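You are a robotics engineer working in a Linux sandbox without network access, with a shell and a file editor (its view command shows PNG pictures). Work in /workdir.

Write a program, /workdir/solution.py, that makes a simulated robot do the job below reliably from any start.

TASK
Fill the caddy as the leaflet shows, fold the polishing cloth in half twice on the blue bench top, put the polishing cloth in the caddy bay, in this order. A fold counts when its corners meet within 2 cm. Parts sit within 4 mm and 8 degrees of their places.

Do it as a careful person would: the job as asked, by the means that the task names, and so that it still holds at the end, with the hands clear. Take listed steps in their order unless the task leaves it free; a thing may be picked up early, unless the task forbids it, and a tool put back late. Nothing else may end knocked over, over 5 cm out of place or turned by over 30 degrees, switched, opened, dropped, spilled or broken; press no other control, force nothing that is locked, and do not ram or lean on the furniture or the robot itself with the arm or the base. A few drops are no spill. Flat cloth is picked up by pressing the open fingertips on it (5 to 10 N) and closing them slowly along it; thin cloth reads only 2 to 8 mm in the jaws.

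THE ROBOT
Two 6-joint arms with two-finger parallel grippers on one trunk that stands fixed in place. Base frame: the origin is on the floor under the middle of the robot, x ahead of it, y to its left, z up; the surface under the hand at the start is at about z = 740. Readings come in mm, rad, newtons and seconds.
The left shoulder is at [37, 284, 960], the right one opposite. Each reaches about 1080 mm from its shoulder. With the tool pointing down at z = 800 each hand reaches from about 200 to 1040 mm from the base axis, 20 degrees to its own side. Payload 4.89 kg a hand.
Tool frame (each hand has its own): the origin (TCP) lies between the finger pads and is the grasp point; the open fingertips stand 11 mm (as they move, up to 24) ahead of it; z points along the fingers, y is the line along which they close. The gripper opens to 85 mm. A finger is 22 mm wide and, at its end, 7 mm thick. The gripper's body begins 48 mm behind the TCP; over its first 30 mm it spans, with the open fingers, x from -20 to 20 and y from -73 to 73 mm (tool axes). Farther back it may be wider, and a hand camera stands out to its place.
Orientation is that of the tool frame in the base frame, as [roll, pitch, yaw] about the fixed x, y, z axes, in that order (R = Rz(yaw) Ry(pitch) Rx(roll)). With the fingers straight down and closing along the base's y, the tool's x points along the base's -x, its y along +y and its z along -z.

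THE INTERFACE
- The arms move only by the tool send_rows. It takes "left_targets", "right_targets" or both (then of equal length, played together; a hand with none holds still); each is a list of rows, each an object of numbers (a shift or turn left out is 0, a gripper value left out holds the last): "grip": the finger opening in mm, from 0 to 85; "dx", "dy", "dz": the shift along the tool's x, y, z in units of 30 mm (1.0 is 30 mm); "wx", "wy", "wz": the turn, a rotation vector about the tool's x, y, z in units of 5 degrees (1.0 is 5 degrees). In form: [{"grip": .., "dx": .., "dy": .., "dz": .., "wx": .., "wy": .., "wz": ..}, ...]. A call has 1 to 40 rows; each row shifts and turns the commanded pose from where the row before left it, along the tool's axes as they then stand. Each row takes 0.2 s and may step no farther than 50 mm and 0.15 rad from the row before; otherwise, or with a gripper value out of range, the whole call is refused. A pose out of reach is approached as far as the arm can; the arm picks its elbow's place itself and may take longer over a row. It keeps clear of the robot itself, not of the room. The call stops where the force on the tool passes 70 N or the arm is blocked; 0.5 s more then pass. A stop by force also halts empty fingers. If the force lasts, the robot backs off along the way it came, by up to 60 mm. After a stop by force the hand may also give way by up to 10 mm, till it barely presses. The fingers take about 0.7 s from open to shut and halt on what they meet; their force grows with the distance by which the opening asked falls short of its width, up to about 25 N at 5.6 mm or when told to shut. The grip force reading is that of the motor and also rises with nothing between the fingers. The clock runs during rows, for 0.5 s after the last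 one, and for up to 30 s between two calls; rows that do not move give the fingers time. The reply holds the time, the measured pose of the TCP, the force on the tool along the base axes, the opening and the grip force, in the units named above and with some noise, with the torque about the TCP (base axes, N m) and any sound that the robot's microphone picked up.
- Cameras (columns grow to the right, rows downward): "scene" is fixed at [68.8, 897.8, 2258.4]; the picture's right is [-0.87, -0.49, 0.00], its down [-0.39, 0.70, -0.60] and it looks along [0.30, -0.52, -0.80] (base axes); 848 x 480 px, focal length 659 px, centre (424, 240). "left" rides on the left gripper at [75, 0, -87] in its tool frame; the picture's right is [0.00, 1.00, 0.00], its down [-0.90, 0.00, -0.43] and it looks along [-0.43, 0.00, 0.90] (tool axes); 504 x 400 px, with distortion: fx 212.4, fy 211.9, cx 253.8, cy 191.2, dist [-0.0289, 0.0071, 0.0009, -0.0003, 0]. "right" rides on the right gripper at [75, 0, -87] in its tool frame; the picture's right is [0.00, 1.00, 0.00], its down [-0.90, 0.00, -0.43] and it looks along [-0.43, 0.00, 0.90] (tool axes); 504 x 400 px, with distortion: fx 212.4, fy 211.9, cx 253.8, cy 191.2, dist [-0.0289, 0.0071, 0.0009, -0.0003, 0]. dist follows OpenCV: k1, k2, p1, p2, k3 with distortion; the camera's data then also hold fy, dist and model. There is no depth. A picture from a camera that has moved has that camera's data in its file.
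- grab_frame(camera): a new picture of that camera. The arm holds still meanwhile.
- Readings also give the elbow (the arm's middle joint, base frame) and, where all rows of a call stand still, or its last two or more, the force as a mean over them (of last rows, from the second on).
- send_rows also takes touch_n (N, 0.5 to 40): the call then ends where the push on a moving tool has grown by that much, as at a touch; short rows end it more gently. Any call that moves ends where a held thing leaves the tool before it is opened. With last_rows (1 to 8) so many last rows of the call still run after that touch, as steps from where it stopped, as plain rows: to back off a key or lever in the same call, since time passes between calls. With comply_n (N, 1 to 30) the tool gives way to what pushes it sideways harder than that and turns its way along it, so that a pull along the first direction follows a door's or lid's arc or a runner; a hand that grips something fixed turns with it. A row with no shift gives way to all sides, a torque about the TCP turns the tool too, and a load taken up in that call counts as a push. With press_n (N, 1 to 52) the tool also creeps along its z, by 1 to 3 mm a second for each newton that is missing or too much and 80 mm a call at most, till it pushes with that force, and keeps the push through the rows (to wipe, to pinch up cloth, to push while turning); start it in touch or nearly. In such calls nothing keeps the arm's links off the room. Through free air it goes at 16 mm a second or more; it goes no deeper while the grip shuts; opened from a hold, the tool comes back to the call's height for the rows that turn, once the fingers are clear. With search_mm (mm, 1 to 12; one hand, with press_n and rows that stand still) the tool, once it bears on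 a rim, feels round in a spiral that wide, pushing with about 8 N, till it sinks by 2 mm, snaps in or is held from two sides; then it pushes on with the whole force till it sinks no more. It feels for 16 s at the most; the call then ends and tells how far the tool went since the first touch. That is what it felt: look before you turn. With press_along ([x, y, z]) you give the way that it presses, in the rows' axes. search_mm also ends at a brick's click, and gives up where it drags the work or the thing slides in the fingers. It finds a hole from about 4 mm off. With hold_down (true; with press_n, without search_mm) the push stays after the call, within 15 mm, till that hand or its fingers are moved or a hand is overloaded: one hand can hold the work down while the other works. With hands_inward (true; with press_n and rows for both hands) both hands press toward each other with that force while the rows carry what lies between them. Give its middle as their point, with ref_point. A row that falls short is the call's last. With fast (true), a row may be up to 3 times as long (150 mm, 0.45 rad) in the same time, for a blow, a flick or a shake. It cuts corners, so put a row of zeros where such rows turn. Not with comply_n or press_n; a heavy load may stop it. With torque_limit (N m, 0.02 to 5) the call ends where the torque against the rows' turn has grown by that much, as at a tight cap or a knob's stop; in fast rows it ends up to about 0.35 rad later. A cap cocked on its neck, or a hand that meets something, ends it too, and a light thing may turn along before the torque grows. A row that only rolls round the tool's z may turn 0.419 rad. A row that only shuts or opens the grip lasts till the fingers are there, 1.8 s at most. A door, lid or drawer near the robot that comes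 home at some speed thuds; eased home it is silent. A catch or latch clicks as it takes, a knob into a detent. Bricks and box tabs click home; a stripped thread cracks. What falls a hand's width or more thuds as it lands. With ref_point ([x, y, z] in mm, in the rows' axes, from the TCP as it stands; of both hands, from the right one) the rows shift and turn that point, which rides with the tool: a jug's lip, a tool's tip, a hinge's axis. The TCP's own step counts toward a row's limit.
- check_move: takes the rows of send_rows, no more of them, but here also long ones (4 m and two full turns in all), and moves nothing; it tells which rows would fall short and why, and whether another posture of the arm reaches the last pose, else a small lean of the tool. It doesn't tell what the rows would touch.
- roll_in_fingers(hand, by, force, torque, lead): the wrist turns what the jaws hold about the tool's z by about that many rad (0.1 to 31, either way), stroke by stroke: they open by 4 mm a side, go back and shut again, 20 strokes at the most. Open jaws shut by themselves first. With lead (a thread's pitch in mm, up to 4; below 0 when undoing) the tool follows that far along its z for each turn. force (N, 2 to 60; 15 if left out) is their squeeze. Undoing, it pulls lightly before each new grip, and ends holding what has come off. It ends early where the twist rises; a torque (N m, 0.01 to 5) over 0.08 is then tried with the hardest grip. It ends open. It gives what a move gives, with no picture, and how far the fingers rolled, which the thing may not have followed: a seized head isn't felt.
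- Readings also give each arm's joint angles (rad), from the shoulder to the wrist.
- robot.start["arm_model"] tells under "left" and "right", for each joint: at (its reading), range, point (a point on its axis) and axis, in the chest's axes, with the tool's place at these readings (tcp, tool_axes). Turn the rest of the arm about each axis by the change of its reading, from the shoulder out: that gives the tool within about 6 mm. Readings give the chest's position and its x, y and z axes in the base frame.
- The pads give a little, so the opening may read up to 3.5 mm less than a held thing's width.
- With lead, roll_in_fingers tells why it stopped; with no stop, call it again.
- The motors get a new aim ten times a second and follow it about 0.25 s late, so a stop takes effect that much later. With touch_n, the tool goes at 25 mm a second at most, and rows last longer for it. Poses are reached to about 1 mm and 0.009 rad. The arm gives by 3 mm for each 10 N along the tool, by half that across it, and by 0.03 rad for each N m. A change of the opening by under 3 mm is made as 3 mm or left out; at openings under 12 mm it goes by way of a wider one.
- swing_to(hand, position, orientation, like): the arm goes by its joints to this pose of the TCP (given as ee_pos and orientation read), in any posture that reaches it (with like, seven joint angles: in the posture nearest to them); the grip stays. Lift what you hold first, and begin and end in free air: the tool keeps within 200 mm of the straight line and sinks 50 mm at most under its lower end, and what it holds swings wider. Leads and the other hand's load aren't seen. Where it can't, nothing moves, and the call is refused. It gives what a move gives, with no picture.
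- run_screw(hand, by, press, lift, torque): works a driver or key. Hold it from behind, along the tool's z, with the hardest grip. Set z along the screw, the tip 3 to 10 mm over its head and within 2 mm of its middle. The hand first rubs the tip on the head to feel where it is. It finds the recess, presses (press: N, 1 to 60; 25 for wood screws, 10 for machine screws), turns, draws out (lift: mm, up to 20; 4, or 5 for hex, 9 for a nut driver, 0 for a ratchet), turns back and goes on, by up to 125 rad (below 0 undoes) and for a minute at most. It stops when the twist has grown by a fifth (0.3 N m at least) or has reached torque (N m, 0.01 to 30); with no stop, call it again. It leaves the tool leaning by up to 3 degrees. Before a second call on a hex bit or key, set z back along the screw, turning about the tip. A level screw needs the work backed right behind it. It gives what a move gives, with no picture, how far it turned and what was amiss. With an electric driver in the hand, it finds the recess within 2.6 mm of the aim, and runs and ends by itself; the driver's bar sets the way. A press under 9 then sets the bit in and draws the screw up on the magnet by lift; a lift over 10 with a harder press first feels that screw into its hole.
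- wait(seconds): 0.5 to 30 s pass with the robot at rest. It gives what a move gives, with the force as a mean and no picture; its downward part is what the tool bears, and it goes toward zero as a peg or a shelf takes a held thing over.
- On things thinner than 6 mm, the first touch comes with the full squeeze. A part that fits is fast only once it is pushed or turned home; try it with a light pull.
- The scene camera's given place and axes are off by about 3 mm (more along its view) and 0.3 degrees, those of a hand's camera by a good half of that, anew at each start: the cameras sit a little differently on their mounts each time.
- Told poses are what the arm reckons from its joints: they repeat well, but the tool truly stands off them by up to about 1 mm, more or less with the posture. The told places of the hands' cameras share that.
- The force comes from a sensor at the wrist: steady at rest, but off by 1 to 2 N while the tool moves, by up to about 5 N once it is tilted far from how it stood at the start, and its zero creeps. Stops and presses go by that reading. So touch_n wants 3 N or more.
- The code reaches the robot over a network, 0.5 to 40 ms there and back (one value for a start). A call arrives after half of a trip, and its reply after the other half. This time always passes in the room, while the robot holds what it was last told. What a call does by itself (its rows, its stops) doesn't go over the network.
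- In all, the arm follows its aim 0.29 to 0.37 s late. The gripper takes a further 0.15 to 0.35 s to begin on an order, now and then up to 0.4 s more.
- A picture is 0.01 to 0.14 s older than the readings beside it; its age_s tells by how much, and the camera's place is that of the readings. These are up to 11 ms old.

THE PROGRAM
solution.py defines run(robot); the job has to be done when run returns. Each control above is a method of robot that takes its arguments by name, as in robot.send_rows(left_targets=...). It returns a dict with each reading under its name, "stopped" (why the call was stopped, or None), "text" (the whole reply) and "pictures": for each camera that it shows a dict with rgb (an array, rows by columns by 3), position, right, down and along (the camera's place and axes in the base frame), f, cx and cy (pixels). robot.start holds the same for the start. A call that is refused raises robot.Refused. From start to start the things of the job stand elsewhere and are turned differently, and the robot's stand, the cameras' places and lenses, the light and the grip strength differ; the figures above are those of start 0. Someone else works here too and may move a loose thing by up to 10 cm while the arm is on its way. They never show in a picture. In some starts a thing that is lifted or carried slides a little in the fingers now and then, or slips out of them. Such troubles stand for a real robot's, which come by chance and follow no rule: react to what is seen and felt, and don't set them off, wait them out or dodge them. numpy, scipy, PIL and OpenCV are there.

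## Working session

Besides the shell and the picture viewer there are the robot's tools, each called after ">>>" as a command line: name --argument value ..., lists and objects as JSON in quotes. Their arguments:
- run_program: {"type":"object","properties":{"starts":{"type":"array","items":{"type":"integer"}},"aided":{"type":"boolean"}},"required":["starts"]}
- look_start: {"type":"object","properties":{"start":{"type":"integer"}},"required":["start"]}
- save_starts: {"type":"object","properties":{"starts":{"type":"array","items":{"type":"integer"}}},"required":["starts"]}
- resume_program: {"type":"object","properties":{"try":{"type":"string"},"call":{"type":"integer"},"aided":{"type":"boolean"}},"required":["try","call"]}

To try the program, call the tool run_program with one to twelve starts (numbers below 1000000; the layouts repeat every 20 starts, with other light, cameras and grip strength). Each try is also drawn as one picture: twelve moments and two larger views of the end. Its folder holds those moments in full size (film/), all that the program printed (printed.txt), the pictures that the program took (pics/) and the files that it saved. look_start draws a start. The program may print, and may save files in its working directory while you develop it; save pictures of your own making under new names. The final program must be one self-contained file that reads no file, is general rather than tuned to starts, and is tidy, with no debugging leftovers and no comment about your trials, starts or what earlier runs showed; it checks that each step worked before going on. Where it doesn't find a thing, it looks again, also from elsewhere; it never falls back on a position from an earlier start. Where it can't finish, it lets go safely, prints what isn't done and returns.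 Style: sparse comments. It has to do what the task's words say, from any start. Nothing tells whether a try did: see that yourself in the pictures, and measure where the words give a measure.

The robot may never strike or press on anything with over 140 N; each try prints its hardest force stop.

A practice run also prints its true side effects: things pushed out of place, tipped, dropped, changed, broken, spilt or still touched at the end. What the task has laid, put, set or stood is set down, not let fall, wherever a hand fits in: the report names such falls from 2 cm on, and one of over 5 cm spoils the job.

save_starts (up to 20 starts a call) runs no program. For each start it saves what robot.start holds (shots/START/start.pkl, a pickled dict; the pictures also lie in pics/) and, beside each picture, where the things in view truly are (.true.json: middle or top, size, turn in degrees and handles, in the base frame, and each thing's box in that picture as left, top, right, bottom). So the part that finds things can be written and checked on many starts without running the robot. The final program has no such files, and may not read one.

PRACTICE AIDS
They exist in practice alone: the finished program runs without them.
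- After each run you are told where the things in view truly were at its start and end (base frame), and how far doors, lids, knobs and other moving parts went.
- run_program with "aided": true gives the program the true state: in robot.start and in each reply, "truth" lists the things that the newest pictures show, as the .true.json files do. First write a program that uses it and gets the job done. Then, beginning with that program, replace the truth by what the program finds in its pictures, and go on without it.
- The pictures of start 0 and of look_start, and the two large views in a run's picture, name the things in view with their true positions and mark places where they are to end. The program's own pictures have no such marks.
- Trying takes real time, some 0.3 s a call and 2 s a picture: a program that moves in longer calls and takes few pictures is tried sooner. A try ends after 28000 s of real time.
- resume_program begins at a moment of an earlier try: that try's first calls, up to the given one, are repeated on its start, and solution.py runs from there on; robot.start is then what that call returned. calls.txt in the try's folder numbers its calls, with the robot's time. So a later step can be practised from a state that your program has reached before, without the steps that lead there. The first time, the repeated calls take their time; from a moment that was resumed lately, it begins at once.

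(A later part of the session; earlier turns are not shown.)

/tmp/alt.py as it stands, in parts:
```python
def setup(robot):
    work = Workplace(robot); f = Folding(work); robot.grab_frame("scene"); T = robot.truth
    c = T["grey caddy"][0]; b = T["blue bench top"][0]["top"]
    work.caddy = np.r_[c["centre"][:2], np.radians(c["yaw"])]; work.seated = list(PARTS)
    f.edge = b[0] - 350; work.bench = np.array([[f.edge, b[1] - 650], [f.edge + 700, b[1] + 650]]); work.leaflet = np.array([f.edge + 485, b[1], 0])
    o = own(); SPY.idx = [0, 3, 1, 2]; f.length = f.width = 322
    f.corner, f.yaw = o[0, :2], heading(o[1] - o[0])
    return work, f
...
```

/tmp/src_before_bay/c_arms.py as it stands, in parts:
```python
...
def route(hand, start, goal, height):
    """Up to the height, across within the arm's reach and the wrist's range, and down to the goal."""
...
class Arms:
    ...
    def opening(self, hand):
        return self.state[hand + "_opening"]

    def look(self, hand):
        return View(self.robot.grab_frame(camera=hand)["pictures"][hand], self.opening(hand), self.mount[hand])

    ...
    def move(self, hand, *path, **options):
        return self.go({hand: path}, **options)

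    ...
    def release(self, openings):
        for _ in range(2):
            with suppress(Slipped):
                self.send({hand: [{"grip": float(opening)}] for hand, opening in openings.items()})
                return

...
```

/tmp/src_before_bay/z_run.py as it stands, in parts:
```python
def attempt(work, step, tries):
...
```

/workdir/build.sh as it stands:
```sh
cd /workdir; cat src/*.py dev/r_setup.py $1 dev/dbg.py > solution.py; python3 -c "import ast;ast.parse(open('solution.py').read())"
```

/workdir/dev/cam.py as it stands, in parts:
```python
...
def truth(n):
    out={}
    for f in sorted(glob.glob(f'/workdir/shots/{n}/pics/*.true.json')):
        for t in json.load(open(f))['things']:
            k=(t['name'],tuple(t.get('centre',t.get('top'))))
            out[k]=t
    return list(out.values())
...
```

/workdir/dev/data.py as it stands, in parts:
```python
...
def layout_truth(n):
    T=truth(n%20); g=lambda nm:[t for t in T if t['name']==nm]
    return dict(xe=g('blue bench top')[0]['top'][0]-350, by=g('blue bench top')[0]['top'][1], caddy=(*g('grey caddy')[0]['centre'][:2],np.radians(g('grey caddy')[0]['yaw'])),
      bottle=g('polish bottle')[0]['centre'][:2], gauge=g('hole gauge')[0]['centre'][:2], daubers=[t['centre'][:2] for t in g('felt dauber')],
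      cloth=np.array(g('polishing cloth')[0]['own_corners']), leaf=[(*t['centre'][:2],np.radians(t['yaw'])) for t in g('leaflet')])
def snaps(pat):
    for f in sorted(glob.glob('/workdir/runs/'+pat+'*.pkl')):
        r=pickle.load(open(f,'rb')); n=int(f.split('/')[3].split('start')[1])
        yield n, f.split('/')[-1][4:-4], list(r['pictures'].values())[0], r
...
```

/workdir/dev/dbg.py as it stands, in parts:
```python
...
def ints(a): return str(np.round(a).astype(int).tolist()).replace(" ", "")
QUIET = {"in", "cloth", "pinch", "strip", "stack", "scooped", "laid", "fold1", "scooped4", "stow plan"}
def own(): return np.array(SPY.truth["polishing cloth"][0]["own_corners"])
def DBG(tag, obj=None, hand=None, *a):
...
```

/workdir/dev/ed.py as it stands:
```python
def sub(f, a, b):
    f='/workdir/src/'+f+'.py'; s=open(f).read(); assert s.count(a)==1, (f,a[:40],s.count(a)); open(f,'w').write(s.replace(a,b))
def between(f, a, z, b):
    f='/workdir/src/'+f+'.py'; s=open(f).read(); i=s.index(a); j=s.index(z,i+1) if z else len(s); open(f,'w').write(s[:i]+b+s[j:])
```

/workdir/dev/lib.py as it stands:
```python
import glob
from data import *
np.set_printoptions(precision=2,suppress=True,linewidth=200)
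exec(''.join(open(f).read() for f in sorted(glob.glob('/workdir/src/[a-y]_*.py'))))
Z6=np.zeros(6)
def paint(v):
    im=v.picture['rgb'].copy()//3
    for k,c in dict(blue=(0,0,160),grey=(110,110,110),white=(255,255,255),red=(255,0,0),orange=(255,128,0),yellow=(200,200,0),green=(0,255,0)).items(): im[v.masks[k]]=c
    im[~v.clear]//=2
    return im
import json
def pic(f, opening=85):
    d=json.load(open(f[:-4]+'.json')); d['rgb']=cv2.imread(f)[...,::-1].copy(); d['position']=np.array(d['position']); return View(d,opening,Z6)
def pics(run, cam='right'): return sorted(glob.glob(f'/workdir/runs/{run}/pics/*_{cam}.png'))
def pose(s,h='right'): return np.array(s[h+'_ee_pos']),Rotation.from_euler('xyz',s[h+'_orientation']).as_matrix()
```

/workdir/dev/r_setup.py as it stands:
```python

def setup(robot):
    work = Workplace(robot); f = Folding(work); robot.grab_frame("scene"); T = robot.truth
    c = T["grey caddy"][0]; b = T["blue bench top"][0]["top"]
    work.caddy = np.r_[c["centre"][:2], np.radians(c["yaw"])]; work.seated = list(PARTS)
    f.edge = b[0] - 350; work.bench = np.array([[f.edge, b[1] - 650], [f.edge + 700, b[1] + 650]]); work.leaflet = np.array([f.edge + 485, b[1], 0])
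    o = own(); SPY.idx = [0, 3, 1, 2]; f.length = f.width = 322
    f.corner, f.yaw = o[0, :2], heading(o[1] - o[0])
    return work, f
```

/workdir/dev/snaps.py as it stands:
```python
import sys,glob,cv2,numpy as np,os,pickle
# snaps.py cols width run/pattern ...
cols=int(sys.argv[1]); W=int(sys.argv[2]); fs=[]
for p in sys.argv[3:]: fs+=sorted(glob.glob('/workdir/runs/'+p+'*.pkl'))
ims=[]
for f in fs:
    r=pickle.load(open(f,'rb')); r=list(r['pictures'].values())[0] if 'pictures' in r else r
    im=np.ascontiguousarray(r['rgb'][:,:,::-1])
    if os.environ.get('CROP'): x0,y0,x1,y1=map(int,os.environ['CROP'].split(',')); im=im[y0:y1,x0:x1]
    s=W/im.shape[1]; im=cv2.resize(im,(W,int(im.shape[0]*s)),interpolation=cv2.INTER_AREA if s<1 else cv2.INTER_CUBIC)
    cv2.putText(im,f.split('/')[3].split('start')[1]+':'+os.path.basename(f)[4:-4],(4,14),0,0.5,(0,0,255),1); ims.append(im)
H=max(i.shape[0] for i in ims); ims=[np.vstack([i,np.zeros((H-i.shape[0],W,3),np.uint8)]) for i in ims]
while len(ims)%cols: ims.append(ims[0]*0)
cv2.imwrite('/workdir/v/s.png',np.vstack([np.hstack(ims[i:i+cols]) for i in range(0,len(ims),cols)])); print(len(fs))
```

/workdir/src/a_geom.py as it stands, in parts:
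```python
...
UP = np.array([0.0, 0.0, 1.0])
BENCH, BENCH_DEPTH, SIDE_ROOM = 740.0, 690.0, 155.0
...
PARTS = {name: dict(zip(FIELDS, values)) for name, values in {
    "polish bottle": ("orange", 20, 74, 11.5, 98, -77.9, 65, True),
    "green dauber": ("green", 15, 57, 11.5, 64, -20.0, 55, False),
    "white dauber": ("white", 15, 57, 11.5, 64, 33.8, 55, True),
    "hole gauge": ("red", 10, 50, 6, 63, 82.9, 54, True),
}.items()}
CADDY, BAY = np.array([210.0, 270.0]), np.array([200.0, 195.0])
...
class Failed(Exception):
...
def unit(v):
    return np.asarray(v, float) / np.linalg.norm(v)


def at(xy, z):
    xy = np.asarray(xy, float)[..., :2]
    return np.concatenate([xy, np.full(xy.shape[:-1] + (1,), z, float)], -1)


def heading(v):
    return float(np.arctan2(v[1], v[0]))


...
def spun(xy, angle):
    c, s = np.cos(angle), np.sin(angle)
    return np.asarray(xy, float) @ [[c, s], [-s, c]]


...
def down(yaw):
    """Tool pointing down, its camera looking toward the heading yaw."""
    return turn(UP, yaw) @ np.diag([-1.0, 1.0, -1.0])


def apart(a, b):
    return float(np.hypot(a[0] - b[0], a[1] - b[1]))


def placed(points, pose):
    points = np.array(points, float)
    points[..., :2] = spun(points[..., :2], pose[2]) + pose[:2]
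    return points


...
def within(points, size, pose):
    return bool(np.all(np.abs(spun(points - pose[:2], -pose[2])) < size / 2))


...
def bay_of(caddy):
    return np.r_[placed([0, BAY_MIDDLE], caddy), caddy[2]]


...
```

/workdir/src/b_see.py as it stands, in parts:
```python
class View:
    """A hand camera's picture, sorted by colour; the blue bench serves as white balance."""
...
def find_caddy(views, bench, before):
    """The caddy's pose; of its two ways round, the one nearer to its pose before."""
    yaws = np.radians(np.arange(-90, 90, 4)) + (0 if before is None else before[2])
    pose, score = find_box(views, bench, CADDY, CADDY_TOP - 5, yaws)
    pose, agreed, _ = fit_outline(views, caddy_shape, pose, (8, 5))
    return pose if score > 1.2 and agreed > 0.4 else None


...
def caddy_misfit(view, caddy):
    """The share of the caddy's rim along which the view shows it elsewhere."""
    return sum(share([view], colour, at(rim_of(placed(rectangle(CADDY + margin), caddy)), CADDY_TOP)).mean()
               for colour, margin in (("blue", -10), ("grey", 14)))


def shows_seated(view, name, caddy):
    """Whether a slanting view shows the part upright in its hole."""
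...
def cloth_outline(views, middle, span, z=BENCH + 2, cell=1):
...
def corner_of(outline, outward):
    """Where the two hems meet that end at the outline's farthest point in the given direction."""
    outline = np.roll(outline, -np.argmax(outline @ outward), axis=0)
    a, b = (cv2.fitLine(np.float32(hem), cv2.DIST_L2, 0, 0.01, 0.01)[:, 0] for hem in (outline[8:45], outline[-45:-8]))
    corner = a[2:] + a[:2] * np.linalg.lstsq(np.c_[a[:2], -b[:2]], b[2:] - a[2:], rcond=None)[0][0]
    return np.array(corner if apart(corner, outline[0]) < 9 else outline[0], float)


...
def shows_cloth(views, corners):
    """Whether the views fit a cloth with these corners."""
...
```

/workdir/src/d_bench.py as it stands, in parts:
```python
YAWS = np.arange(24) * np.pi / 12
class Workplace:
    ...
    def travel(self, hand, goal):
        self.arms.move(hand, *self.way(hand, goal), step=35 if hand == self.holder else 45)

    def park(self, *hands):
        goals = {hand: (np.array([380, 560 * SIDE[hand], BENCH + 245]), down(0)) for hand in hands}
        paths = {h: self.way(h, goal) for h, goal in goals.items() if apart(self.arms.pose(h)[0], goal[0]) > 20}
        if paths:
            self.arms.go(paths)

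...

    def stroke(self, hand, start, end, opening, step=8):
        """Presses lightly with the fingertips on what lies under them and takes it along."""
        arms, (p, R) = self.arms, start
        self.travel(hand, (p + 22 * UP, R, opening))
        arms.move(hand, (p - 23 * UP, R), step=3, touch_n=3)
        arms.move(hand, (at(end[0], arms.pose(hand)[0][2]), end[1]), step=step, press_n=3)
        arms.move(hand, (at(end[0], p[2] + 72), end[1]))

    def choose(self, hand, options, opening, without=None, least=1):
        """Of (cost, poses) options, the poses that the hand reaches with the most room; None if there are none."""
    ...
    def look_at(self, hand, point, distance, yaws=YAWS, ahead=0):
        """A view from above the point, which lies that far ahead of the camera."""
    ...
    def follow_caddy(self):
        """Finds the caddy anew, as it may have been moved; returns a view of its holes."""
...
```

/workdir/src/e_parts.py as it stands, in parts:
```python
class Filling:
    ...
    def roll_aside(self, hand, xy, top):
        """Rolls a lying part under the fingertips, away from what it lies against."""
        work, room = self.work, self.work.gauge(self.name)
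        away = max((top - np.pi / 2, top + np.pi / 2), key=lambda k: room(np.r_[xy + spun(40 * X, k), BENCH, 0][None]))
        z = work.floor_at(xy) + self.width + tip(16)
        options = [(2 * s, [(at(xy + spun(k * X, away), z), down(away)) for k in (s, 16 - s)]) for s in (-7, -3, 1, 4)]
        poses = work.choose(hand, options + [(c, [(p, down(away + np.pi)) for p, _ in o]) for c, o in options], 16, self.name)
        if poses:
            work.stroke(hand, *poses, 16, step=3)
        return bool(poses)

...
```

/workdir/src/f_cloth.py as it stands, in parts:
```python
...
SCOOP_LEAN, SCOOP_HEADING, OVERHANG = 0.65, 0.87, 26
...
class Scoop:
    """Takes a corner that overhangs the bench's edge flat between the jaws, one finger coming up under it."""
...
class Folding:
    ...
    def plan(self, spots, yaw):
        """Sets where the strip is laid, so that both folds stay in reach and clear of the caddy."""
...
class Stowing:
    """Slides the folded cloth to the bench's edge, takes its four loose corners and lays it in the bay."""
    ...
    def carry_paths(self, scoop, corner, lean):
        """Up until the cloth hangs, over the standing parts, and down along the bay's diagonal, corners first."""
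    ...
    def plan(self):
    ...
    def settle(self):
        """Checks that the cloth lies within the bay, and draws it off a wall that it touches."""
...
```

>>> run_program --starts '[65,72,75,76,79]' --aided true

```text
start 65: the program ran to its end; ended at 713 s after 332 calls; force stops 1, the hardest at 93 N; side effects: pk cloth on the floor; picture: runs/055_start65/film.png
truly, at the start (base frame, mm): grey caddy middle [507.0, -255.0, 755.0], turned -118.0 degrees; polish bottle middle [736.0, -309.0, 789.0], turned -70.0 degrees; felt dauber middle [390.0, 270.0, 772.0], turned 126.0 degrees; felt dauber middle [551.0, 357.0, 772.0], turned 50.0 degrees; hole gauge middle [710.0, -169.0, 771.0], turned 57.0 degrees; polishing cloth middle [575.0, 99.0, 741.0], its own corners [[454.0, 288.0, 741.0], [388.0, -23.0, 741.0], [696.0, -85.0, 741.0], [762.0, 220.0, 742.0]], 99% lying open; blue bench top top [670.0, 50.0, 740.0], turned 90.0 degrees; caddy bay top [478.0, -240.0, 744.0], turned 62.0 degrees; leaflet middle [901.0, -16.0, 873.0], turned -89.0 degrees
truly, at the end (base frame, mm): grey caddy middle [507.0, -255.0, 755.0], turned -118.0 degrees; polish bottle middle [631.0, -233.0, 793.0], turned -8.0 degrees; felt dauber middle [604.0, -283.0, 776.0], turned -174.0 degrees; felt dauber middle [580.0, -331.0, 776.0], turned 97.0 degrees; hole gauge middle [557.0, -375.0, 775.0], turned -16.0 degrees; polishing cloth middle [322.0, 161.0, 14.0], its own corners [[358.0, 141.0, 1.0], [340.0, 123.0, 2.0], [346.0, 129.0, 1.0], [326.0, 178.0, 1.0]], 21% lying open; blue bench top top [670.0, 50.0, 740.0], turned 90.0 degrees; caddy bay top [478.0, -240.0, 744.0], turned 62.0 degrees
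b polish bottle [10,-77]
trouble: the polish bottle has moved
a green dauber [47,78]
c [-31,-23]
[53] follow 0.38 0.50 [  2.3 -28.5] 
a white dauber [84,39]
trouble: the white dauber isn't where it was seen
c [-5,74]
trouble: left the tool @116 r[516,-148,962]
[120] follow 0.00 0.90 [0. 0.] 
trouble: left the tool @154 r[620,-418,885]
d [-23,6]
trouble: the cloth has moved
[246] fold2  a[4,-1,0,0] b[-2,0,-1,1] z[4,6,3,1] S 6 top 756.0
e [-71,-59] [0,96]
trouble: the cloth doesn't slide to the edge
trouble: the cloth doesn't slide to the edge
  ! call 328 stopped in row 8 (left hand): the force on the tool passed its limit at 93 N (the readings are from after the stop); the []
trouble: stopped in row 8 (left hand): the force on the tool passed its limit at 93 N (the readings are from after the stop); the commanded pose is now the measured one
not done: put it in the bay; settle it there

start 72: the program ran to its end; ended at 514 s after 226 calls; force stops 0; side effects: none; picture: runs/055_start72/film.png
truly, at the start (base frame, mm): grey caddy middle [505.0, -255.0, 755.0], turned -19.0 degrees; polish bottle middle [760.0, -222.0, 789.0], turned 37.0 degrees; felt dauber middle [748.0, 405.0, 772.0], turned 113.0 degrees; felt dauber middle [432.0, 440.0, 772.0], turned 121.0 degrees; hole gauge middle [693.0, -194.0, 771.0], turned 157.0 degrees; polishing cloth middle [508.0, 136.0, 741.0], its own corners [[351.0, 296.0, 741.0], [351.0, -22.0, 741.0], [665.0, -20.0, 741.0], [667.0, 293.0, 742.0]], 97% lying open; blue bench top top [620.0, 50.0, 740.0], turned 90.0 degrees; caddy bay top [494.0, -285.0, 744.0], turned 161.0 degrees; leaflet middle [859.0, 50.0, 873.0], turned -90.0 degrees
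truly, at the end (base frame, mm): grey caddy middle [505.0, -255.0, 755.0], turned -20.0 degrees; polish bottle middle [466.0, -134.0, 793.0], turned 86.0 degrees; felt dauber middle [521.0, -154.0, 776.0], turned 94.0 degrees; felt dauber middle [571.0, -171.0, 776.0], turned 103.0 degrees; hole gauge middle [617.0, -188.0, 775.0], turned 152.0 degrees; polishing cloth middle [498.0, -284.0, 747.0], its own corners [[595.0, -247.0, 748.0], [595.0, -248.0, 747.0], [593.0, -247.0, 745.0], [594.0, -253.0, 753.0]], 27% lying open; blue bench top top [620.0, 50.0, 740.0], turned 90.0 degrees; caddy bay top [495.0, -285.0, 744.0], turned 160.0 degrees
b polish bottle [33,-63]
trouble: the polish bottle has moved
c [69,46]
[63] follow 0.00 0.93 [0. 0.] 
a white dauber [-63,72]
a hole gauge [-98,3]
c [52,50]
[117] follow 0.00 0.91 [0. 0.] 
d [35,10]
trouble: the cloth has moved
[194] fold2  a[0,-5,0,0] b[-5,-3,-2,2] z[4,9,3,1] S 10 top 756.0
e [41,-50] [15,50]
[219] bay [-87.3 -75.5] [82.4 95.4] a[1,1,2,-2] b[1,-5,0,0] z[8,13,7,5] S 10 top 759.0
[225] bay [-86.  -83.7] [83.5 86.2] a[1,1,1,-1] b[1,-5,0,0] z[8,13,7,5] S 10 top 759.0

start 75: the program ran to its end; ended at 474 s after 208 calls; force stops 0; side effects: none; picture: runs/055_start75/film.png
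truly, at the start (base frame, mm): grey caddy middle [553.0, -351.0, 755.0], turned -168.0 degrees; polish bottle middle [747.0, -467.0, 789.0], turned 37.0 degrees; felt dauber middle [650.0, 377.0, 772.0], turned 98.0 degrees; felt dauber middle [632.0, 256.0, 772.0], turned -25.0 degrees; hole gauge middle [739.0, -238.0, 771.0], turned -180.0 degrees; polishing cloth middle [652.0, 11.0, 741.0], its own corners [[532.0, 202.0, 741.0], [464.0, -109.0, 741.0], [772.0, -174.0, 741.0], [840.0, 131.0, 742.0]], 100% lying open; blue bench top top [720.0, -50.0, 740.0], turned 90.0 degrees; caddy bay top [546.0, -320.0, 744.0], turned 12.0 degrees
truly, at the end (base frame, mm): grey caddy middle [571.0, -345.0, 755.0], turned -170.0 degrees; polish bottle middle [666.0, -432.0, 793.0], turned 1.0 degrees; felt dauber middle [608.0, -441.0, 776.0], turned 108.0 degrees; felt dauber middle [555.0, -449.0, 776.0], turned -91.0 degrees; hole gauge middle [507.0, -459.0, 775.0], turned -170.0 degrees; polishing cloth middle [458.0, -323.0, 755.0], its own corners [[419.0, -408.0, 744.0], [420.0, -406.0, 743.0], [426.0, -405.0, 741.0], [415.0, -401.0, 746.0]], 22% lying open; blue bench top top [720.0, -50.0, 740.0], turned 90.0 degrees; caddy bay top [565.0, -313.0, 744.0], turned 10.0 degrees
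a polish bottle [88,-23]
c [26,-87]
[25] follow 0.24 0.64 [-12.5  25.9] 
c [-94,-14]
[62] follow 0.21 0.51 [-43.  -16.4] 
a white dauber [19,90]
b hole gauge [2,-12]
trouble: the hole gauge has moved
d [20,20]
trouble: the cloth has moved
[178] fold2  a[3,0,1,-1] b[0,4,-2,2] z[3,6,3,1] S 7 top 756.0
e [-89,-2] [40,63]
[201] bay [-75.7 -80.6] [75.4 93.6] a[-4,-7,-3,3] b[-3,2,-1,1] z[4,6,2,1] S 11 top 789.0
[207] bay [-90.8 -86.8] [67.7 91.5] a[-4,-9,-3,3] b[-3,3,-1,1] z[4,6,3,1] S 13 top 786.0

start 76: the program ran to its end; ended at 483 s after 217 calls; force stops 0; side effects: none; picture: runs/055_start76/film.png
truly, at the start (base frame, mm): grey caddy middle [561.0, -356.0, 755.0], turned -3.0 degrees; polish bottle middle [503.0, -107.0, 789.0], turned -19.0 degrees; felt dauber middle [612.0, 391.0, 772.0], turned 128.0 degrees; felt dauber middle [504.0, 393.0, 772.0], turned 145.0 degrees; hole gauge middle [758.0, -285.0, 771.0], turned -74.0 degrees; polishing cloth middle [571.0, 113.0, 741.0], its own corners [[443.0, 298.0, 741.0], [389.0, -15.0, 741.0], [698.0, -67.0, 741.0], [754.0, 241.0, 742.0]], 99% lying open; blue bench top top [670.0, 50.0, 740.0], turned 90.0 degrees; caddy bay top [559.0, -388.0, 744.0], turned 177.0 degrees; leaflet middle [900.0, 87.0, 873.0], turned -91.0 degrees
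truly, at the end (base frame, mm): grey caddy middle [561.0, -356.0, 755.0], turned -3.0 degrees; polish bottle middle [488.0, -252.0, 793.0], turned -22.0 degrees; felt dauber middle [547.0, -255.0, 776.0], turned 125.0 degrees; felt dauber middle [600.0, -258.0, 776.0], turned 142.0 degrees; hole gauge middle [649.0, -260.0, 775.0], turned -62.0 degrees; polishing cloth middle [567.0, -382.0, 747.0], its own corners [[648.0, -314.0, 748.0], [646.0, -316.0, 746.0], [643.0, -318.0, 745.0], [648.0, -320.0, 753.0]], 26% lying open; blue bench top top [670.0, 50.0, 740.0], turned 90.0 degrees; caddy bay top [559.0, -388.0, 744.0], turned 177.0 degrees
b polish bottle [-48,55]
trouble: the polish bottle has moved
c [54,-31]
[63] follow 0.00 0.94 [0. 0.] 
a white dauber [88,34]
trouble: the white dauber isn't where it was seen
a hole gauge [48,78]
c [-26,-7]
[129] follow 0.87 0.04 [26.4  7.1] 
d [15,37]
trouble: the cloth has moved
[191] fold2  a[4,-2,0,0] b[-5,-1,-2,2] z[4,9,3,1] S 9 top 755.0
e [77,63] [53,81]
[216] bay [-79.2 -79.3] [86.6 86. ] a[3,4,1,-1] b[3,-2,1,-1] z[8,13,6,5] S 10 top 760.0

start 79: the program ran to its end; ended at 500 s after 218 calls; force stops 0; side effects: none; picture: runs/055_start79/film.png
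truly, at the start (base frame, mm): grey caddy middle [564.0, -167.0, 755.0], turned -99.0 degrees; polish bottle middle [844.0, -149.0, 789.0], turned -124.0 degrees; felt dauber middle [785.0, 316.0, 772.0], turned -121.0 degrees; felt dauber middle [568.0, 418.0, 772.0], turned 7.0 degrees; hole gauge middle [760.0, -97.0, 771.0], turned -125.0 degrees; polishing cloth middle [566.0, 143.0, 741.0], its own corners [[446.0, 333.0, 741.0], [379.0, 22.0, 741.0], [686.0, -42.0, 741.0], [754.0, 263.0, 742.0]], 99% lying open; blue bench top top [720.0, 100.0, 740.0], turned 90.0 degrees; caddy bay top [532.0, -162.0, 744.0], turned 81.0 degrees
truly, at the end (base frame, mm): grey caddy middle [564.0, -167.0, 755.0], turned -99.0 degrees; polish bottle middle [676.0, -105.0, 793.0], turned -132.0 degrees; felt dauber middle [667.0, -163.0, 776.0], turned -41.0 degrees; felt dauber middle [658.0, -216.0, 776.0], turned 92.0 degrees; hole gauge middle [651.0, -264.0, 775.0], turned 160.0 degrees; polishing cloth middle [533.0, -162.0, 747.0], its own corners [[593.0, -248.0, 748.0], [591.0, -246.0, 746.0], [594.0, -241.0, 745.0], [586.0, -246.0, 750.0]], 27% lying open; blue bench top top [720.0, 100.0, 740.0], turned 90.0 degrees; caddy bay top [532.0, -162.0, 744.0], turned 81.0 degrees
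a polish bottle [-36,88]
trouble: the polish bottle isn't where it was seen
c [14,31]
[36] follow 0.90 0.02 [-13.8 -31.3] 
b green dauber [-93,-18]
trouble: the green dauber has moved
a white dauber [-91,-27]
c [-29,36]
[121] follow 0.27 0.60 [-42.7 -25.4] 
d [30,17]
trouble: the cloth has moved
[193] fold2  a[3,-2,0,0] b[-5,-2,-4,4] z[3,6,2,1] S 9 top 755.0
e [88,10] [-16,36]
[217] bay [-85.5 -79.7] [76.8 79.8] a[1,-6,-1,1] b[-4,-3,-3,3] z[8,10,6,5] S 11 top 760.0
```

```bash
cd /workdir && ls runs/055_start65/*.pkl | sed 's/.*snap//' | tail -14 | tr '\n' ' '; python3 dev/snaps.py 4 380 '055_start65/snap2[4-9][0-9]' '055_start65/snap3[0-2][0-9]'
```

```text
224_left.pkl 225_right.pkl 238_right.pkl 249_right.pkl 258_right.pkl 266_right.pkl 274_right.pkl 282_right.pkl 286_right.pkl 295_right.pkl 303_right.pkl 311_right.pkl 319_right.pkl 323_right.pkl 11
```

View /workdir/v/s.png

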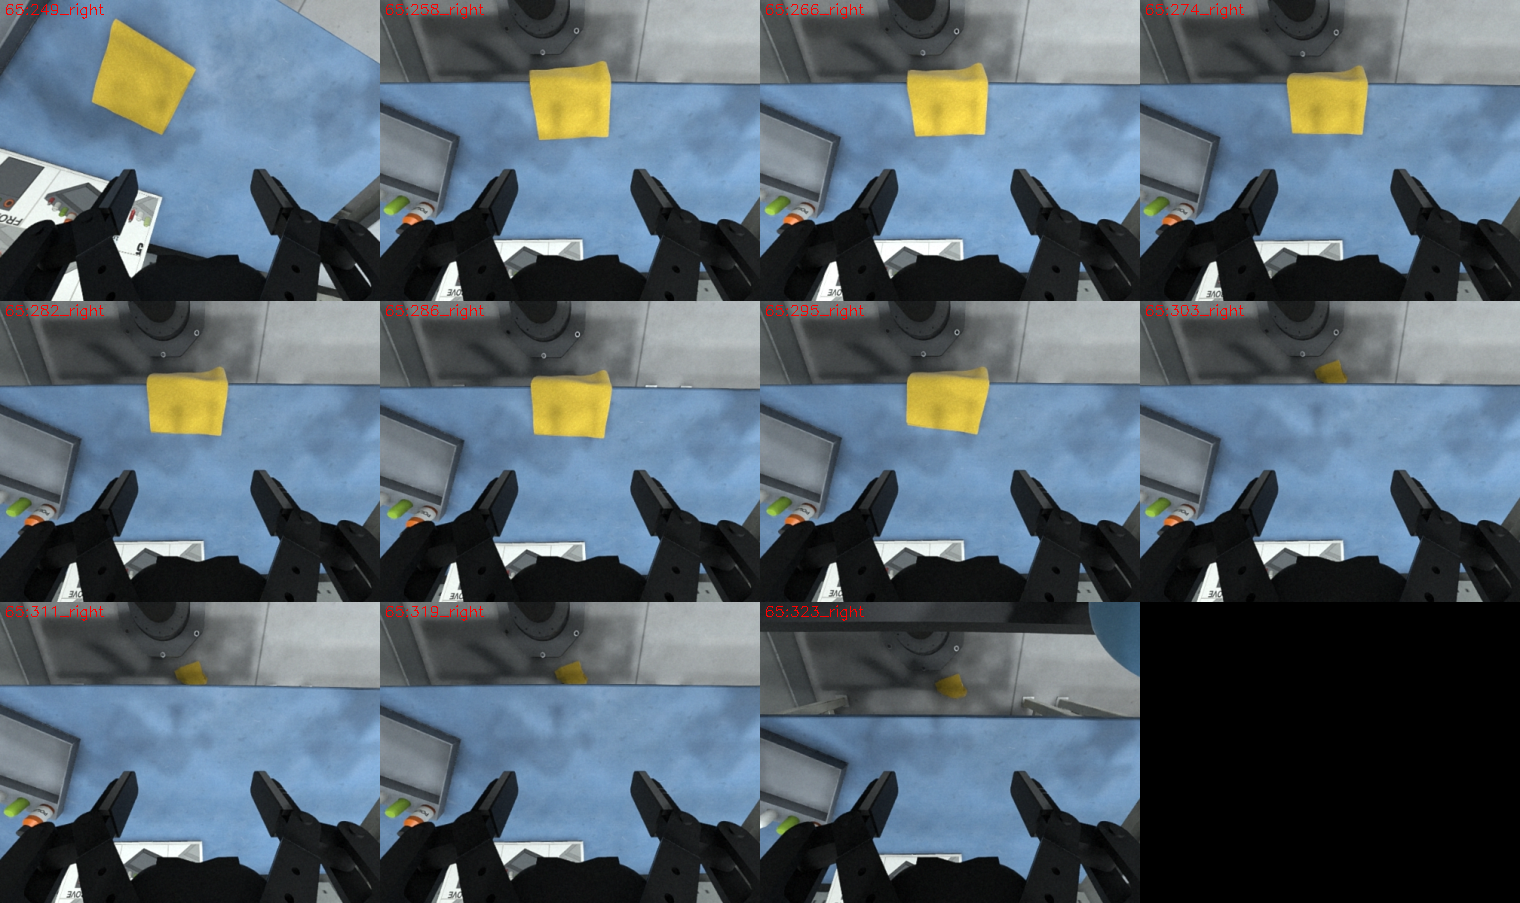

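```bash
cd /workdir/dev; cat > t11.py <<'E'
from lib import *
for d in sorted(glob.glob('/workdir/runs/037_start*')+glob.glob('/workdir/runs/043_start*')+glob.glob('/workdir/runs/055_start*')):
    out=[]
    for n,tag,p,r in snaps(d[14:]+'/snap'):
        K=r['known']; 
        if 'right' not in tag or 'polishing cloth' not in K: continue
        c=K['polishing cloth'][0]; o=np.array(c['own_corners'])
        if np.ptp(o[:,:2],axis=0).max()>30 or abs(p['position'][2]-1080)>3 or apart(c['centre'],K['grey caddy'][0]['centre'])<150 or o[0,2]<700: continue
        v=View(p,85,Z6); mid=np.array(c['centre'][:2]); inward=mid-o[:,:2].mean(0); ol=cloth_outline([v],mid,240,BENCH+5)
        right,opp=corner_of(ol,spun(inward,-np.pi/2)),corner_of(ol,inward); loose=right+160*spun(unit(opp-right),np.pi/2); direct=corner_of(ol,-inward); e=layout_truth(n)['xe']
        if loose[0]>e+20: out.append(f'flat err {np.round(spun(loose-direct,np.pi/4-heading(inward)))}')
        else: out.append(f'over {e-loose[0]:.0f} seen {e-direct[0]:.0f} droop {740-o[:,2].mean():.0f}')
    print(d[-11:],'; '.join(out[:4]))
E
python3 t11.py
```

```text
037_start42 flat err [-3. -2.]; over 33 seen 27 droop 12
037_start47 flat err [-4. -0.]; over 36 seen 29 droop 13
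037_start49 flat err [17. -1.]; over 10 seen 30 droop -5
037_start55 flat err [-4.  5.]; over 37 seen 31 droop 13
037_start56 flat err [-3.  6.]; over 39 seen 32 droop 10
037_start57 flat err [1. 1.]; over 30 seen 33 droop 8
037_start58 flat err [-3.  3.]; over 30 seen 28 droop 6
037_start59 flat err [ 1. -0.]; over 35 seen 34 droop 11
043_start42 flat err [-2. -2.]; over 34 seen 27 droop 14
043_start46 flat err [ 4. -1.]; over 26 seen 29 droop 7
043_start47 flat err [-0.  0.]; over 35 seen 32 droop 12
043_start49 flat err [-3.  7.]; over 32 seen 26 droop 14
043_start52 flat err [ 5. -1.]; over 33 seen 32 droop 12
043_start59 flat err [2. 0.]; over 33 seen 33 droop 12
055_start65 flat err [-1.  3.]; over 38 seen 24 droop 21; over 49 seen 24 droop 30
055_start72 flat err [ 0. -3.]; over 33 seen 30 droop 12
055_start75 flat err [-5.  2.]; over 37 seen 30 droop 10
055_start76 flat err [-3.  0.]; over 36 seen 26 droop 14
055_start79 flat err [-1.  0.]; over 31 seen 31 droop 8
```

```bash
cd /workdir && sed -n '/^class Stowing/,$p' src/f_cloth.py
```

```text
class Stowing:
    """Slides the folded cloth to the bench's edge, takes its four loose corners and lays it in the bay."""

    def __init__(self, folding):
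        self.folding, self.work, self.arms = folding, folding.work, folding.arms
        self.loose = self.middle = None

    def measure(self):
        """Updates the places of the folded cloth's loose corner and middle."""
        self.work.park("left")
        view = self.work.look_at("right", at(self.middle, BENCH), 340, [0, -0.4, 0.4], 70)
        outline = cloth_outline([view], self.middle, 240, BENCH + 5)
        middle, size, _ = cv2.minAreaRect(np.float32(outline))
        if max(size) > self.folding.length / 2 + 35:
            raise Failed("the cloth isn't folded in four")
        self.loose, self.middle = corner_of(outline, self.loose - self.middle), np.array(middle)
        DBG("stack", self.folding, None, np.array(size), self.loose)

    def bring_to(self, goal):
        inward, yaw = spun(X, SCOOP_HEADING), SCOOP_HEADING - np.pi / 2
        for _ in range(4):
            diagonal = unit(self.middle - self.loose)
            self.work.park("right")
            start = at(self.loose + 120 * diagonal, BENCH + 28), down(heading(diagonal) - np.pi / 2)
            self.work.stroke("left", start, (goal + 120 * inward, down(yaw)), 75)
            self.loose, self.middle = goal, goal + 113 * inward
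            self.measure()
            if np.all(np.abs(self.loose - goal) < [7, 20]):
                return
        raise Failed("the cloth doesn't slide to the edge")

    def carry_paths(self, scoop, corner, lean):
        """Up until the cloth hangs, over the standing parts, and down along the bay's diagonal, corners first."""
        caddy, inward = self.work.caddy, spun(X, SCOOP_HEADING)
        bay, drag = bay_of(caddy)[:2], spun(X, caddy[2] + corner)
        p, R = scoop.shut[-1][:2]
        hanging = turn(at(spun(Y, SCOOP_HEADING), 0), SCOOP_LEAN) @ R
        lift = [(p + at(15 * inward, 30), R)]
        lift += [(at(scoop.hold + s * inward, BENCH + z), hanging) for s, z in ((90, 160), (170, 245))]
        R = turn(UP, heading(-drag) - SCOOP_HEADING) @ hanging
        lay = [by_tips(at(bay + (s + 23 - scoop.depth) * drag, BENCH + z), turn(np.cross(UP, at(drag, 0)), k * lean) @ R)
               for s, z, k in ((-175, 215, 0), (-140, 195, 0), (-72, 153, 0.2), (-13, 102, 0.5), (36, 51, 0.8), (70, 16, 1))]
        return lift, route("right", lift[-1], lay[0], BENCH + 340), lay[1:]

    def plan(self):
        folding = self.folding
        for corner, lean in ((np.pi / 4, 0.5), (np.pi / 4, 0.25), (np.pi / 4, 0), (3 * np.pi / 4, 0.2), (np.pi / 4, -0.3)):
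            for y in folding.corner[1] + np.array([40, 90, 10]):
                for side in (1, -1):
                    goal = np.array([folding.edge - OVERHANG - 5, y])
                    scoop = Scoop(goal, folding.edge, side)
                    lift, across, lay = self.carry_paths(scoop, corner, lean)
                    path = [(scoop.approach[0][0], down(0.5)), *scoop.outline(), *lift, *across[1:-2:2], across[-1]]
                    if (all(reachable("right", pose) for pose in lay) and folding.clear({"right": lay}, without="caddy")
                            and folding.clear({"right": path}) and self.arms.can({"right": path + lay})):
                        DBG("stow plan", None, None, corner, lean, y, side)
                        return goal, side, corner, lean
        raise Failed("the bay is out of reach")

    def settle(self):
        """Checks that the cloth lies within the bay, and draws it off a wall that it touches."""
        work = self.work
        for nudges in range(3):
            view = work.look_at("right", at(bay_of(work.caddy), BENCH), 340, ahead=55)
            caddy, agreed, _ = fit_outline([view], caddy_shape, work.caddy)
            work.caddy = caddy if agreed > 0.6 else work.caddy
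            bay = bay_of(work.caddy)
            outline = cloth_outline([view], bay, 220, BENCH + 12)
            DBG("bay", self.folding, None, spun(outline - bay[:2], -bay[2]).min(0), spun(outline - bay[:2], -bay[2]).max(0))
            off = np.array(cv2.minAreaRect(np.float32(outline))[0]) - bay[:2]
            if within(outline, BAY - 10, bay) or not 6 < np.linalg.norm(off) < 80 or nudges == 2:
                break
            options = [(0, [(at(bay[:2] + s * off, BENCH + 28), down(k)) for s in (0.5, -0.5)]) for k in YAWS]
            poses = work.choose("right", options, 75, "caddy")
            if poses:
                work.stroke("right", *poses, 75)
        if not within(outline, BAY + 24, bay):
            raise Failed("the cloth doesn't lie within the bay")

    def run(self, again):
        work, arms, folding = self.work, self.arms, self.folding
        if not again:
            self.loose, self.middle = folding.loose, folding.loose + spun([-80, 80], folding.yaw)
        self.measure()
        goal, side, corner, lean = self.plan()
        self.bring_to(goal)
        scoop = Scoop(self.loose, folding.edge, side)
        if not scoop.run(work):
            raise Failed("the corners aren't in the jaws")
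        DBG("scooped4", folding, "right", int(scoop.depth))
        lift, across, lay = self.carry_paths(scoop, corner, lean)
        arms.move("right", *lift, step=15)
        arms.move("right", *across, step=25)
        caddy = find_caddy([arms.look("right")], work.bench, work.caddy)
        if caddy is not None and apart(caddy, work.caddy) > 12:
            work.caddy = caddy
            _, across, lay = self.carry_paths(scoop, corner, lean)
            arms.move("right", across[-1], step=15)
        arms.move("right", *lay, step=12)
        arms.release({"right": 20})
        p, R = lay[-1]
        arms.move("right", (p - 50 * R[:, 2], R), (p - 50 * R[:, 2] + 70 * UP, R), step=15)
```

```bash
cd /workdir && python3 - <<'E'
exec(open('dev/ed.py').read())
between('f_cloth','''        self.loose = self.middle = None''','    def carry_paths(','''        self.loose = self.middle = self.corners = self.shape = None

    def measure(self):
        """Finds the folded cloth's corners; those that may droop over the edge, by way of the two others."""
        self.work.park("left")
        for _ in range(3):
            view = self.work.look_at("right", at(self.middle, BENCH), 340, [0, -0.4, 0.4], 70)
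            outline = cloth_outline([view], self.middle, 240, BENCH + 5)
            middle, size, _ = cv2.minAreaRect(np.float32(outline))
            if apart(middle, self.middle) < 35 or middle[0] < self.folding.edge:
                break
            self.loose, self.middle = self.loose + middle - self.middle, np.array(middle)
        if np.abs(np.subtract(size, self.folding.length / 2)).max() > 35:
            raise Failed("the cloth doesn't lie folded in four")
        corners = np.array([corner_of(outline, spun(self.loose - self.middle, k * np.pi / 2)) for k in range(4)])
        frame = np.r_[corners[1], heading(corners[2] - corners[1])]
        if self.shape is None or corners[:, 0].min() > self.folding.edge:
            self.shape = spun(corners - frame[:2], -frame[2])
        self.corners = placed(self.shape, frame)
        self.loose, self.middle = self.corners[0], self.corners.mean(0)
        DBG("stack", self.folding, None, np.array(size), self.loose)

    def bring_to(self, goal):
        work, inward, yaw = self.work, spun(X, SCOOP_HEADING), SCOOP_HEADING - np.pi / 2
        for slides in range(4):
            if np.all(np.abs(self.loose - goal) < [9, 20]):
                return
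            if slides == 3:
                raise Failed("the cloth doesn't slide to the edge")
            diagonal = unit(self.middle - self.loose)
            p, R = at(self.loose + 120 * diagonal, BENCH + 28), down(heading(diagonal) - np.pi / 2)
            work.park("right")
            work.travel("left", (p + 70 * UP, R, 75))
            if shows_cloth([self.arms.look("left")], self.corners):
                work.stroke("left", (p, R), (goal + 120 * inward, down(yaw)))
                self.loose, self.middle = goal, goal + 113 * inward
            self.measure()

''')
sub('d_bench','''    def stroke(self, hand, start, end, opening, step=8):
        """Presses lightly with the fingertips on what lies under them and takes it along."""
        arms, (p, R) = self.arms, start
        self.travel(hand, (p + 22 * UP, R, opening))
''','''    def stroke(self, hand, start, end, step=8):
        """Presses lightly with the fingertips on what lies under them and takes it along."""
        arms, (p, R) = self.arms, start
        arms.move(hand, (p + 22 * UP, R), step=25)
''')
sub('e_parts','''            work.stroke(hand, *poses, 16, step=3)''','''            work.travel(hand, (poses[0][0] + 30 * UP, poses[0][1], 16))
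            work.stroke(hand, *poses, step=3)''')
sub('f_cloth','''        return lift, route("right", lift[-1], lay[0], BENCH + 340), lay[1:]''','''        across = route("right", lift[-1], lay[0], BENCH + 340)
        return lift, across[:-2], lay''')
sub('f_cloth','''*lift, *across[1:-2:2], across[-1]]''','''*lift, *across[1::2]]''')
between('f_cloth','    def settle(self):',None,'''    def settle(self):
        """Checks that all lies in its place, and draws the cloth off a wall that it touches."""
        work = self.work
        for nudges in range(3):
            view = work.follow_caddy()
            bay = bay_of(work.caddy)
            outline = cloth_outline([view], bay, 220, BENCH + 12)
            DBG("bay", self.folding, None, spun(outline - bay[:2], -bay[2]).min(0), spun(outline - bay[:2], -bay[2]).max(0))
            off = np.array(cv2.minAreaRect(np.float32(outline))[0]) - bay[:2]
            if within(outline, BAY - 10, bay) or not 6 < np.linalg.norm(off) < 80 or nudges == 2:
                break
            options = [(0, [(at(bay[:2] + s * off, BENCH + 28), down(k)) for s in (0.5, -0.5)]) for k in YAWS]
            poses = work.choose("right", options, 75, "caddy")
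            if poses:
                work.travel("right", (poses[0][0] + 30 * UP, poses[0][1], 75))
                work.stroke("right", *poses)
        if not within(outline, BAY + 24, bay):
            raise Failed("the cloth doesn't lie within the bay")
        if not all(shows_seated(view, name, work.caddy) for name in PARTS):
            raise Failed("a part isn't seen in its hole")

    def run(self, again):
        work, arms, folding = self.work, self.arms, self.folding
        if not again:
            self.loose, self.middle = folding.loose, folding.loose + spun([-80, 80], folding.yaw)
        self.measure()
        work.follow_caddy()
        goal, side, corner, lean = self.plan()
        self.bring_to(goal)
        scoop = Scoop(self.loose, folding.edge, side)
        if not scoop.run(work):
            raise Failed("the corners aren't in the jaws")
        DBG("scooped4", folding, "right", int(scoop.depth))
        lift, across, _ = self.carry_paths(scoop, corner, lean)
        arms.move("right", *lift, step=15)
        arms.move("right", *across, step=25)
        if arms.opening("right") < 1.2:
            raise Failed("the cloth has left the jaws")
        view = arms.look("right")
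        caddy = find_caddy([view], work.bench, work.caddy)
        DBG("hang", None, None, caddy is not None and (caddy - work.caddy), float(caddy_misfit(view, work.caddy)))
        if caddy is not None and caddy_misfit(view, work.caddy) > caddy_misfit(view, caddy) + 0.1:
            work.caddy = caddy
        lay = self.carry_paths(scoop, corner, lean)[2]
        arms.move("right", lay[0], step=25)
        arms.move("right", *lay[1:], step=12)
        arms.release({"right": 20})
        p, R = lay[-1]
        arms.move("right", (p - 50 * R[:, 2], R), (p - 50 * R[:, 2] + 70 * UP, R), step=15)


''')
E
cat > dev/r_stow.py <<'E'
def run(robot):
    work, f = setup(robot); rng = np.random.default_rng(int(robot.start["time"]))
    def jolt(lo=30, hi=100): return spun(X * rng.uniform(lo, hi), rng.uniform(0, 7))
    T = robot.truth["polishing cloth"][0]; f.loose = own()[:, :2].mean(0); f.yaw = heading(f.loose - T["centre"][:2]) + np.pi / 4
    f.corner = f.loose - 322 * spun(X, f.yaw); k = jolt(80); f.loose = f.loose + k
    old = Scoop.run
    def srun(s, work):
        j = jolt(80); print(ints(k), ints(j)); r = old(s, work); work.caddy = work.caddy + [*j, rng.uniform(-.2, .2)]; return r
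    Scoop.run = srun
    s = Stowing(f)
    attempt(work, s.run, 3) and attempt(work, lambda again: s.settle(), 1)
    work.park("right")
E
sed -i 's/"fold1", "scooped4", "stow plan"}/"fold1", "stow plan"}/' dev/dbg.py
sh build.sh dev/r_stow.py
```

```text
(no output)
```

>>> resume_program --try "055_start65" --call 246 --aided true

```text
start 65: the program ran to its end; ended at 575 s after 39 calls; force stops 0; side effects: none; picture: runs/056_start65/film.png
truly, at the start (base frame, mm): grey caddy middle [507.0, -255.0, 755.0], turned -118.0 degrees; polish bottle middle [736.0, -309.0, 789.0], turned -70.0 degrees; felt dauber middle [390.0, 270.0, 772.0], turned 126.0 degrees; felt dauber middle [551.0, 357.0, 772.0], turned 50.0 degrees; hole gauge middle [710.0, -169.0, 771.0], turned 57.0 degrees; polishing cloth middle [575.0, 99.0, 741.0], its own corners [[454.0, 288.0, 741.0], [388.0, -23.0, 741.0], [696.0, -85.0, 741.0], [762.0, 220.0, 742.0]], 99% lying open; blue bench top top [670.0, 50.0, 740.0], turned 90.0 degrees; caddy bay top [478.0, -240.0, 744.0], turned 62.0 degrees; leaflet middle [901.0, -16.0, 873.0], turned -89.0 degrees
truly, at the end (base frame, mm): grey caddy middle [507.0, -255.0, 755.0], turned -118.0 degrees; polish bottle middle [631.0, -233.0, 793.0], turned -8.0 degrees; felt dauber middle [604.0, -283.0, 776.0], turned -174.0 degrees; felt dauber middle [580.0, -331.0, 776.0], turned 97.0 degrees; hole gauge middle [557.0, -375.0, 775.0], turned -16.0 degrees; polishing cloth middle [479.0, -245.0, 748.0], its own corners [[493.0, -349.0, 758.0], [492.0, -345.0, 755.0], [505.0, -337.0, 745.0], [486.0, -346.0, 759.0]], 27% lying open; blue bench top top [670.0, 50.0, 740.0], turned 90.0 degrees; caddy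 bay top [478.0, -240.0, 744.0], turned 62.0 degrees
[80,10] [-2,97]
[22] scooped4 32 o4.9 jaw [[7,-1,-44],[10,1,-46],[8,-2,-38],[-11,-2,-22]]
[25] hang [  2.4 -98.7   0. ] 0.85 
[31] bay [-94.9 -80.9] [89.3 96.9] a[-4,-12,-6,6] b[-9,-8,-5,5] z[19,19,16,5] S 26 top 763.0
[38] bay [-92.6 -88. ] [91.7 91.2] a[-5,-12,-6,6] b[-9,-6,-5,5] z[18,19,15,5] S 25 top 762.0
```

>>> resume_program --try "055_start75" --call 178 --aided true

```text
start 75: the program ran to its end; ended at 473 s after 32 calls; force stops 0; side effects: none; picture: runs/057_start75/film.png
truly, at the start (base frame, mm): grey caddy middle [553.0, -351.0, 755.0], turned -168.0 degrees; polish bottle middle [747.0, -467.0, 789.0], turned 37.0 degrees; felt dauber middle [650.0, 377.0, 772.0], turned 98.0 degrees; felt dauber middle [632.0, 256.0, 772.0], turned -25.0 degrees; hole gauge middle [739.0, -238.0, 771.0], turned -180.0 degrees; polishing cloth middle [652.0, 11.0, 741.0], its own corners [[532.0, 202.0, 741.0], [464.0, -109.0, 741.0], [772.0, -174.0, 741.0], [840.0, 131.0, 742.0]], 100% lying open; blue bench top top [720.0, -50.0, 740.0], turned 90.0 degrees; caddy bay top [546.0, -320.0, 744.0], turned 12.0 degrees
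truly, at the end (base frame, mm): grey caddy middle [557.0, -348.0, 755.0], turned -168.0 degrees; polish bottle middle [655.0, -430.0, 793.0], turned 3.0 degrees; felt dauber middle [598.0, -442.0, 776.0], turned 111.0 degrees; felt dauber middle [546.0, -452.0, 776.0], turned -88.0 degrees; hole gauge middle [498.0, -464.0, 775.0], turned -168.0 degrees; polishing cloth middle [551.0, -319.0, 747.0], its own corners [[491.0, -406.0, 748.0], [490.0, -403.0, 747.0], [494.0, -401.0, 745.0], [490.0, -401.0, 750.0]], 26% lying open; blue bench top top [720.0, -50.0, 740.0], turned 90.0 degrees; caddy bay top [550.0, -316.0, 744.0], turned 12.0 degrees
[-67,-44] [-8,-88]
[22] scooped4 29 o5.6 jaw [[-2,0,-38],[0,2,-40],[2,-1,-34],[-2,-2,-27]]
[25] hang [ 6.3 91.8  0.2] 0.78 
[31] bay [-88.1 -80.3] [77.4 82.7] a[-1,-2,-2,2] b[-4,1,-1,1] z[8,10,7,5] S 7 top 760.0
```

```bash
cd /workdir && python3 dev/snaps.py 3 504 '056_start65/snap01[6-9]' '056_start65/snap02[5]' '056_start65/snap03[18]' '057_start75/snap025' '057_start75/snap031'; cd dev; sed -i "s#glob.glob('/workdir/runs/037_start\*')+glob.glob('/workdir/runs/043_start\*')+glob.glob('/workdir/runs/055_start\*')#glob.glob('/workdir/runs/'+sys.argv[1]+'_start*')#" t11.py; python3 t11.py '05[67]'
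```

```text
6
056_start65 flat err [-2.  4.]; flat err [-3.  6.]; over 36 seen 27 droop 18
057_start75 flat err [-7.  8.]; flat err [-6.  6.]; over 37 seen 29 droop 9
```

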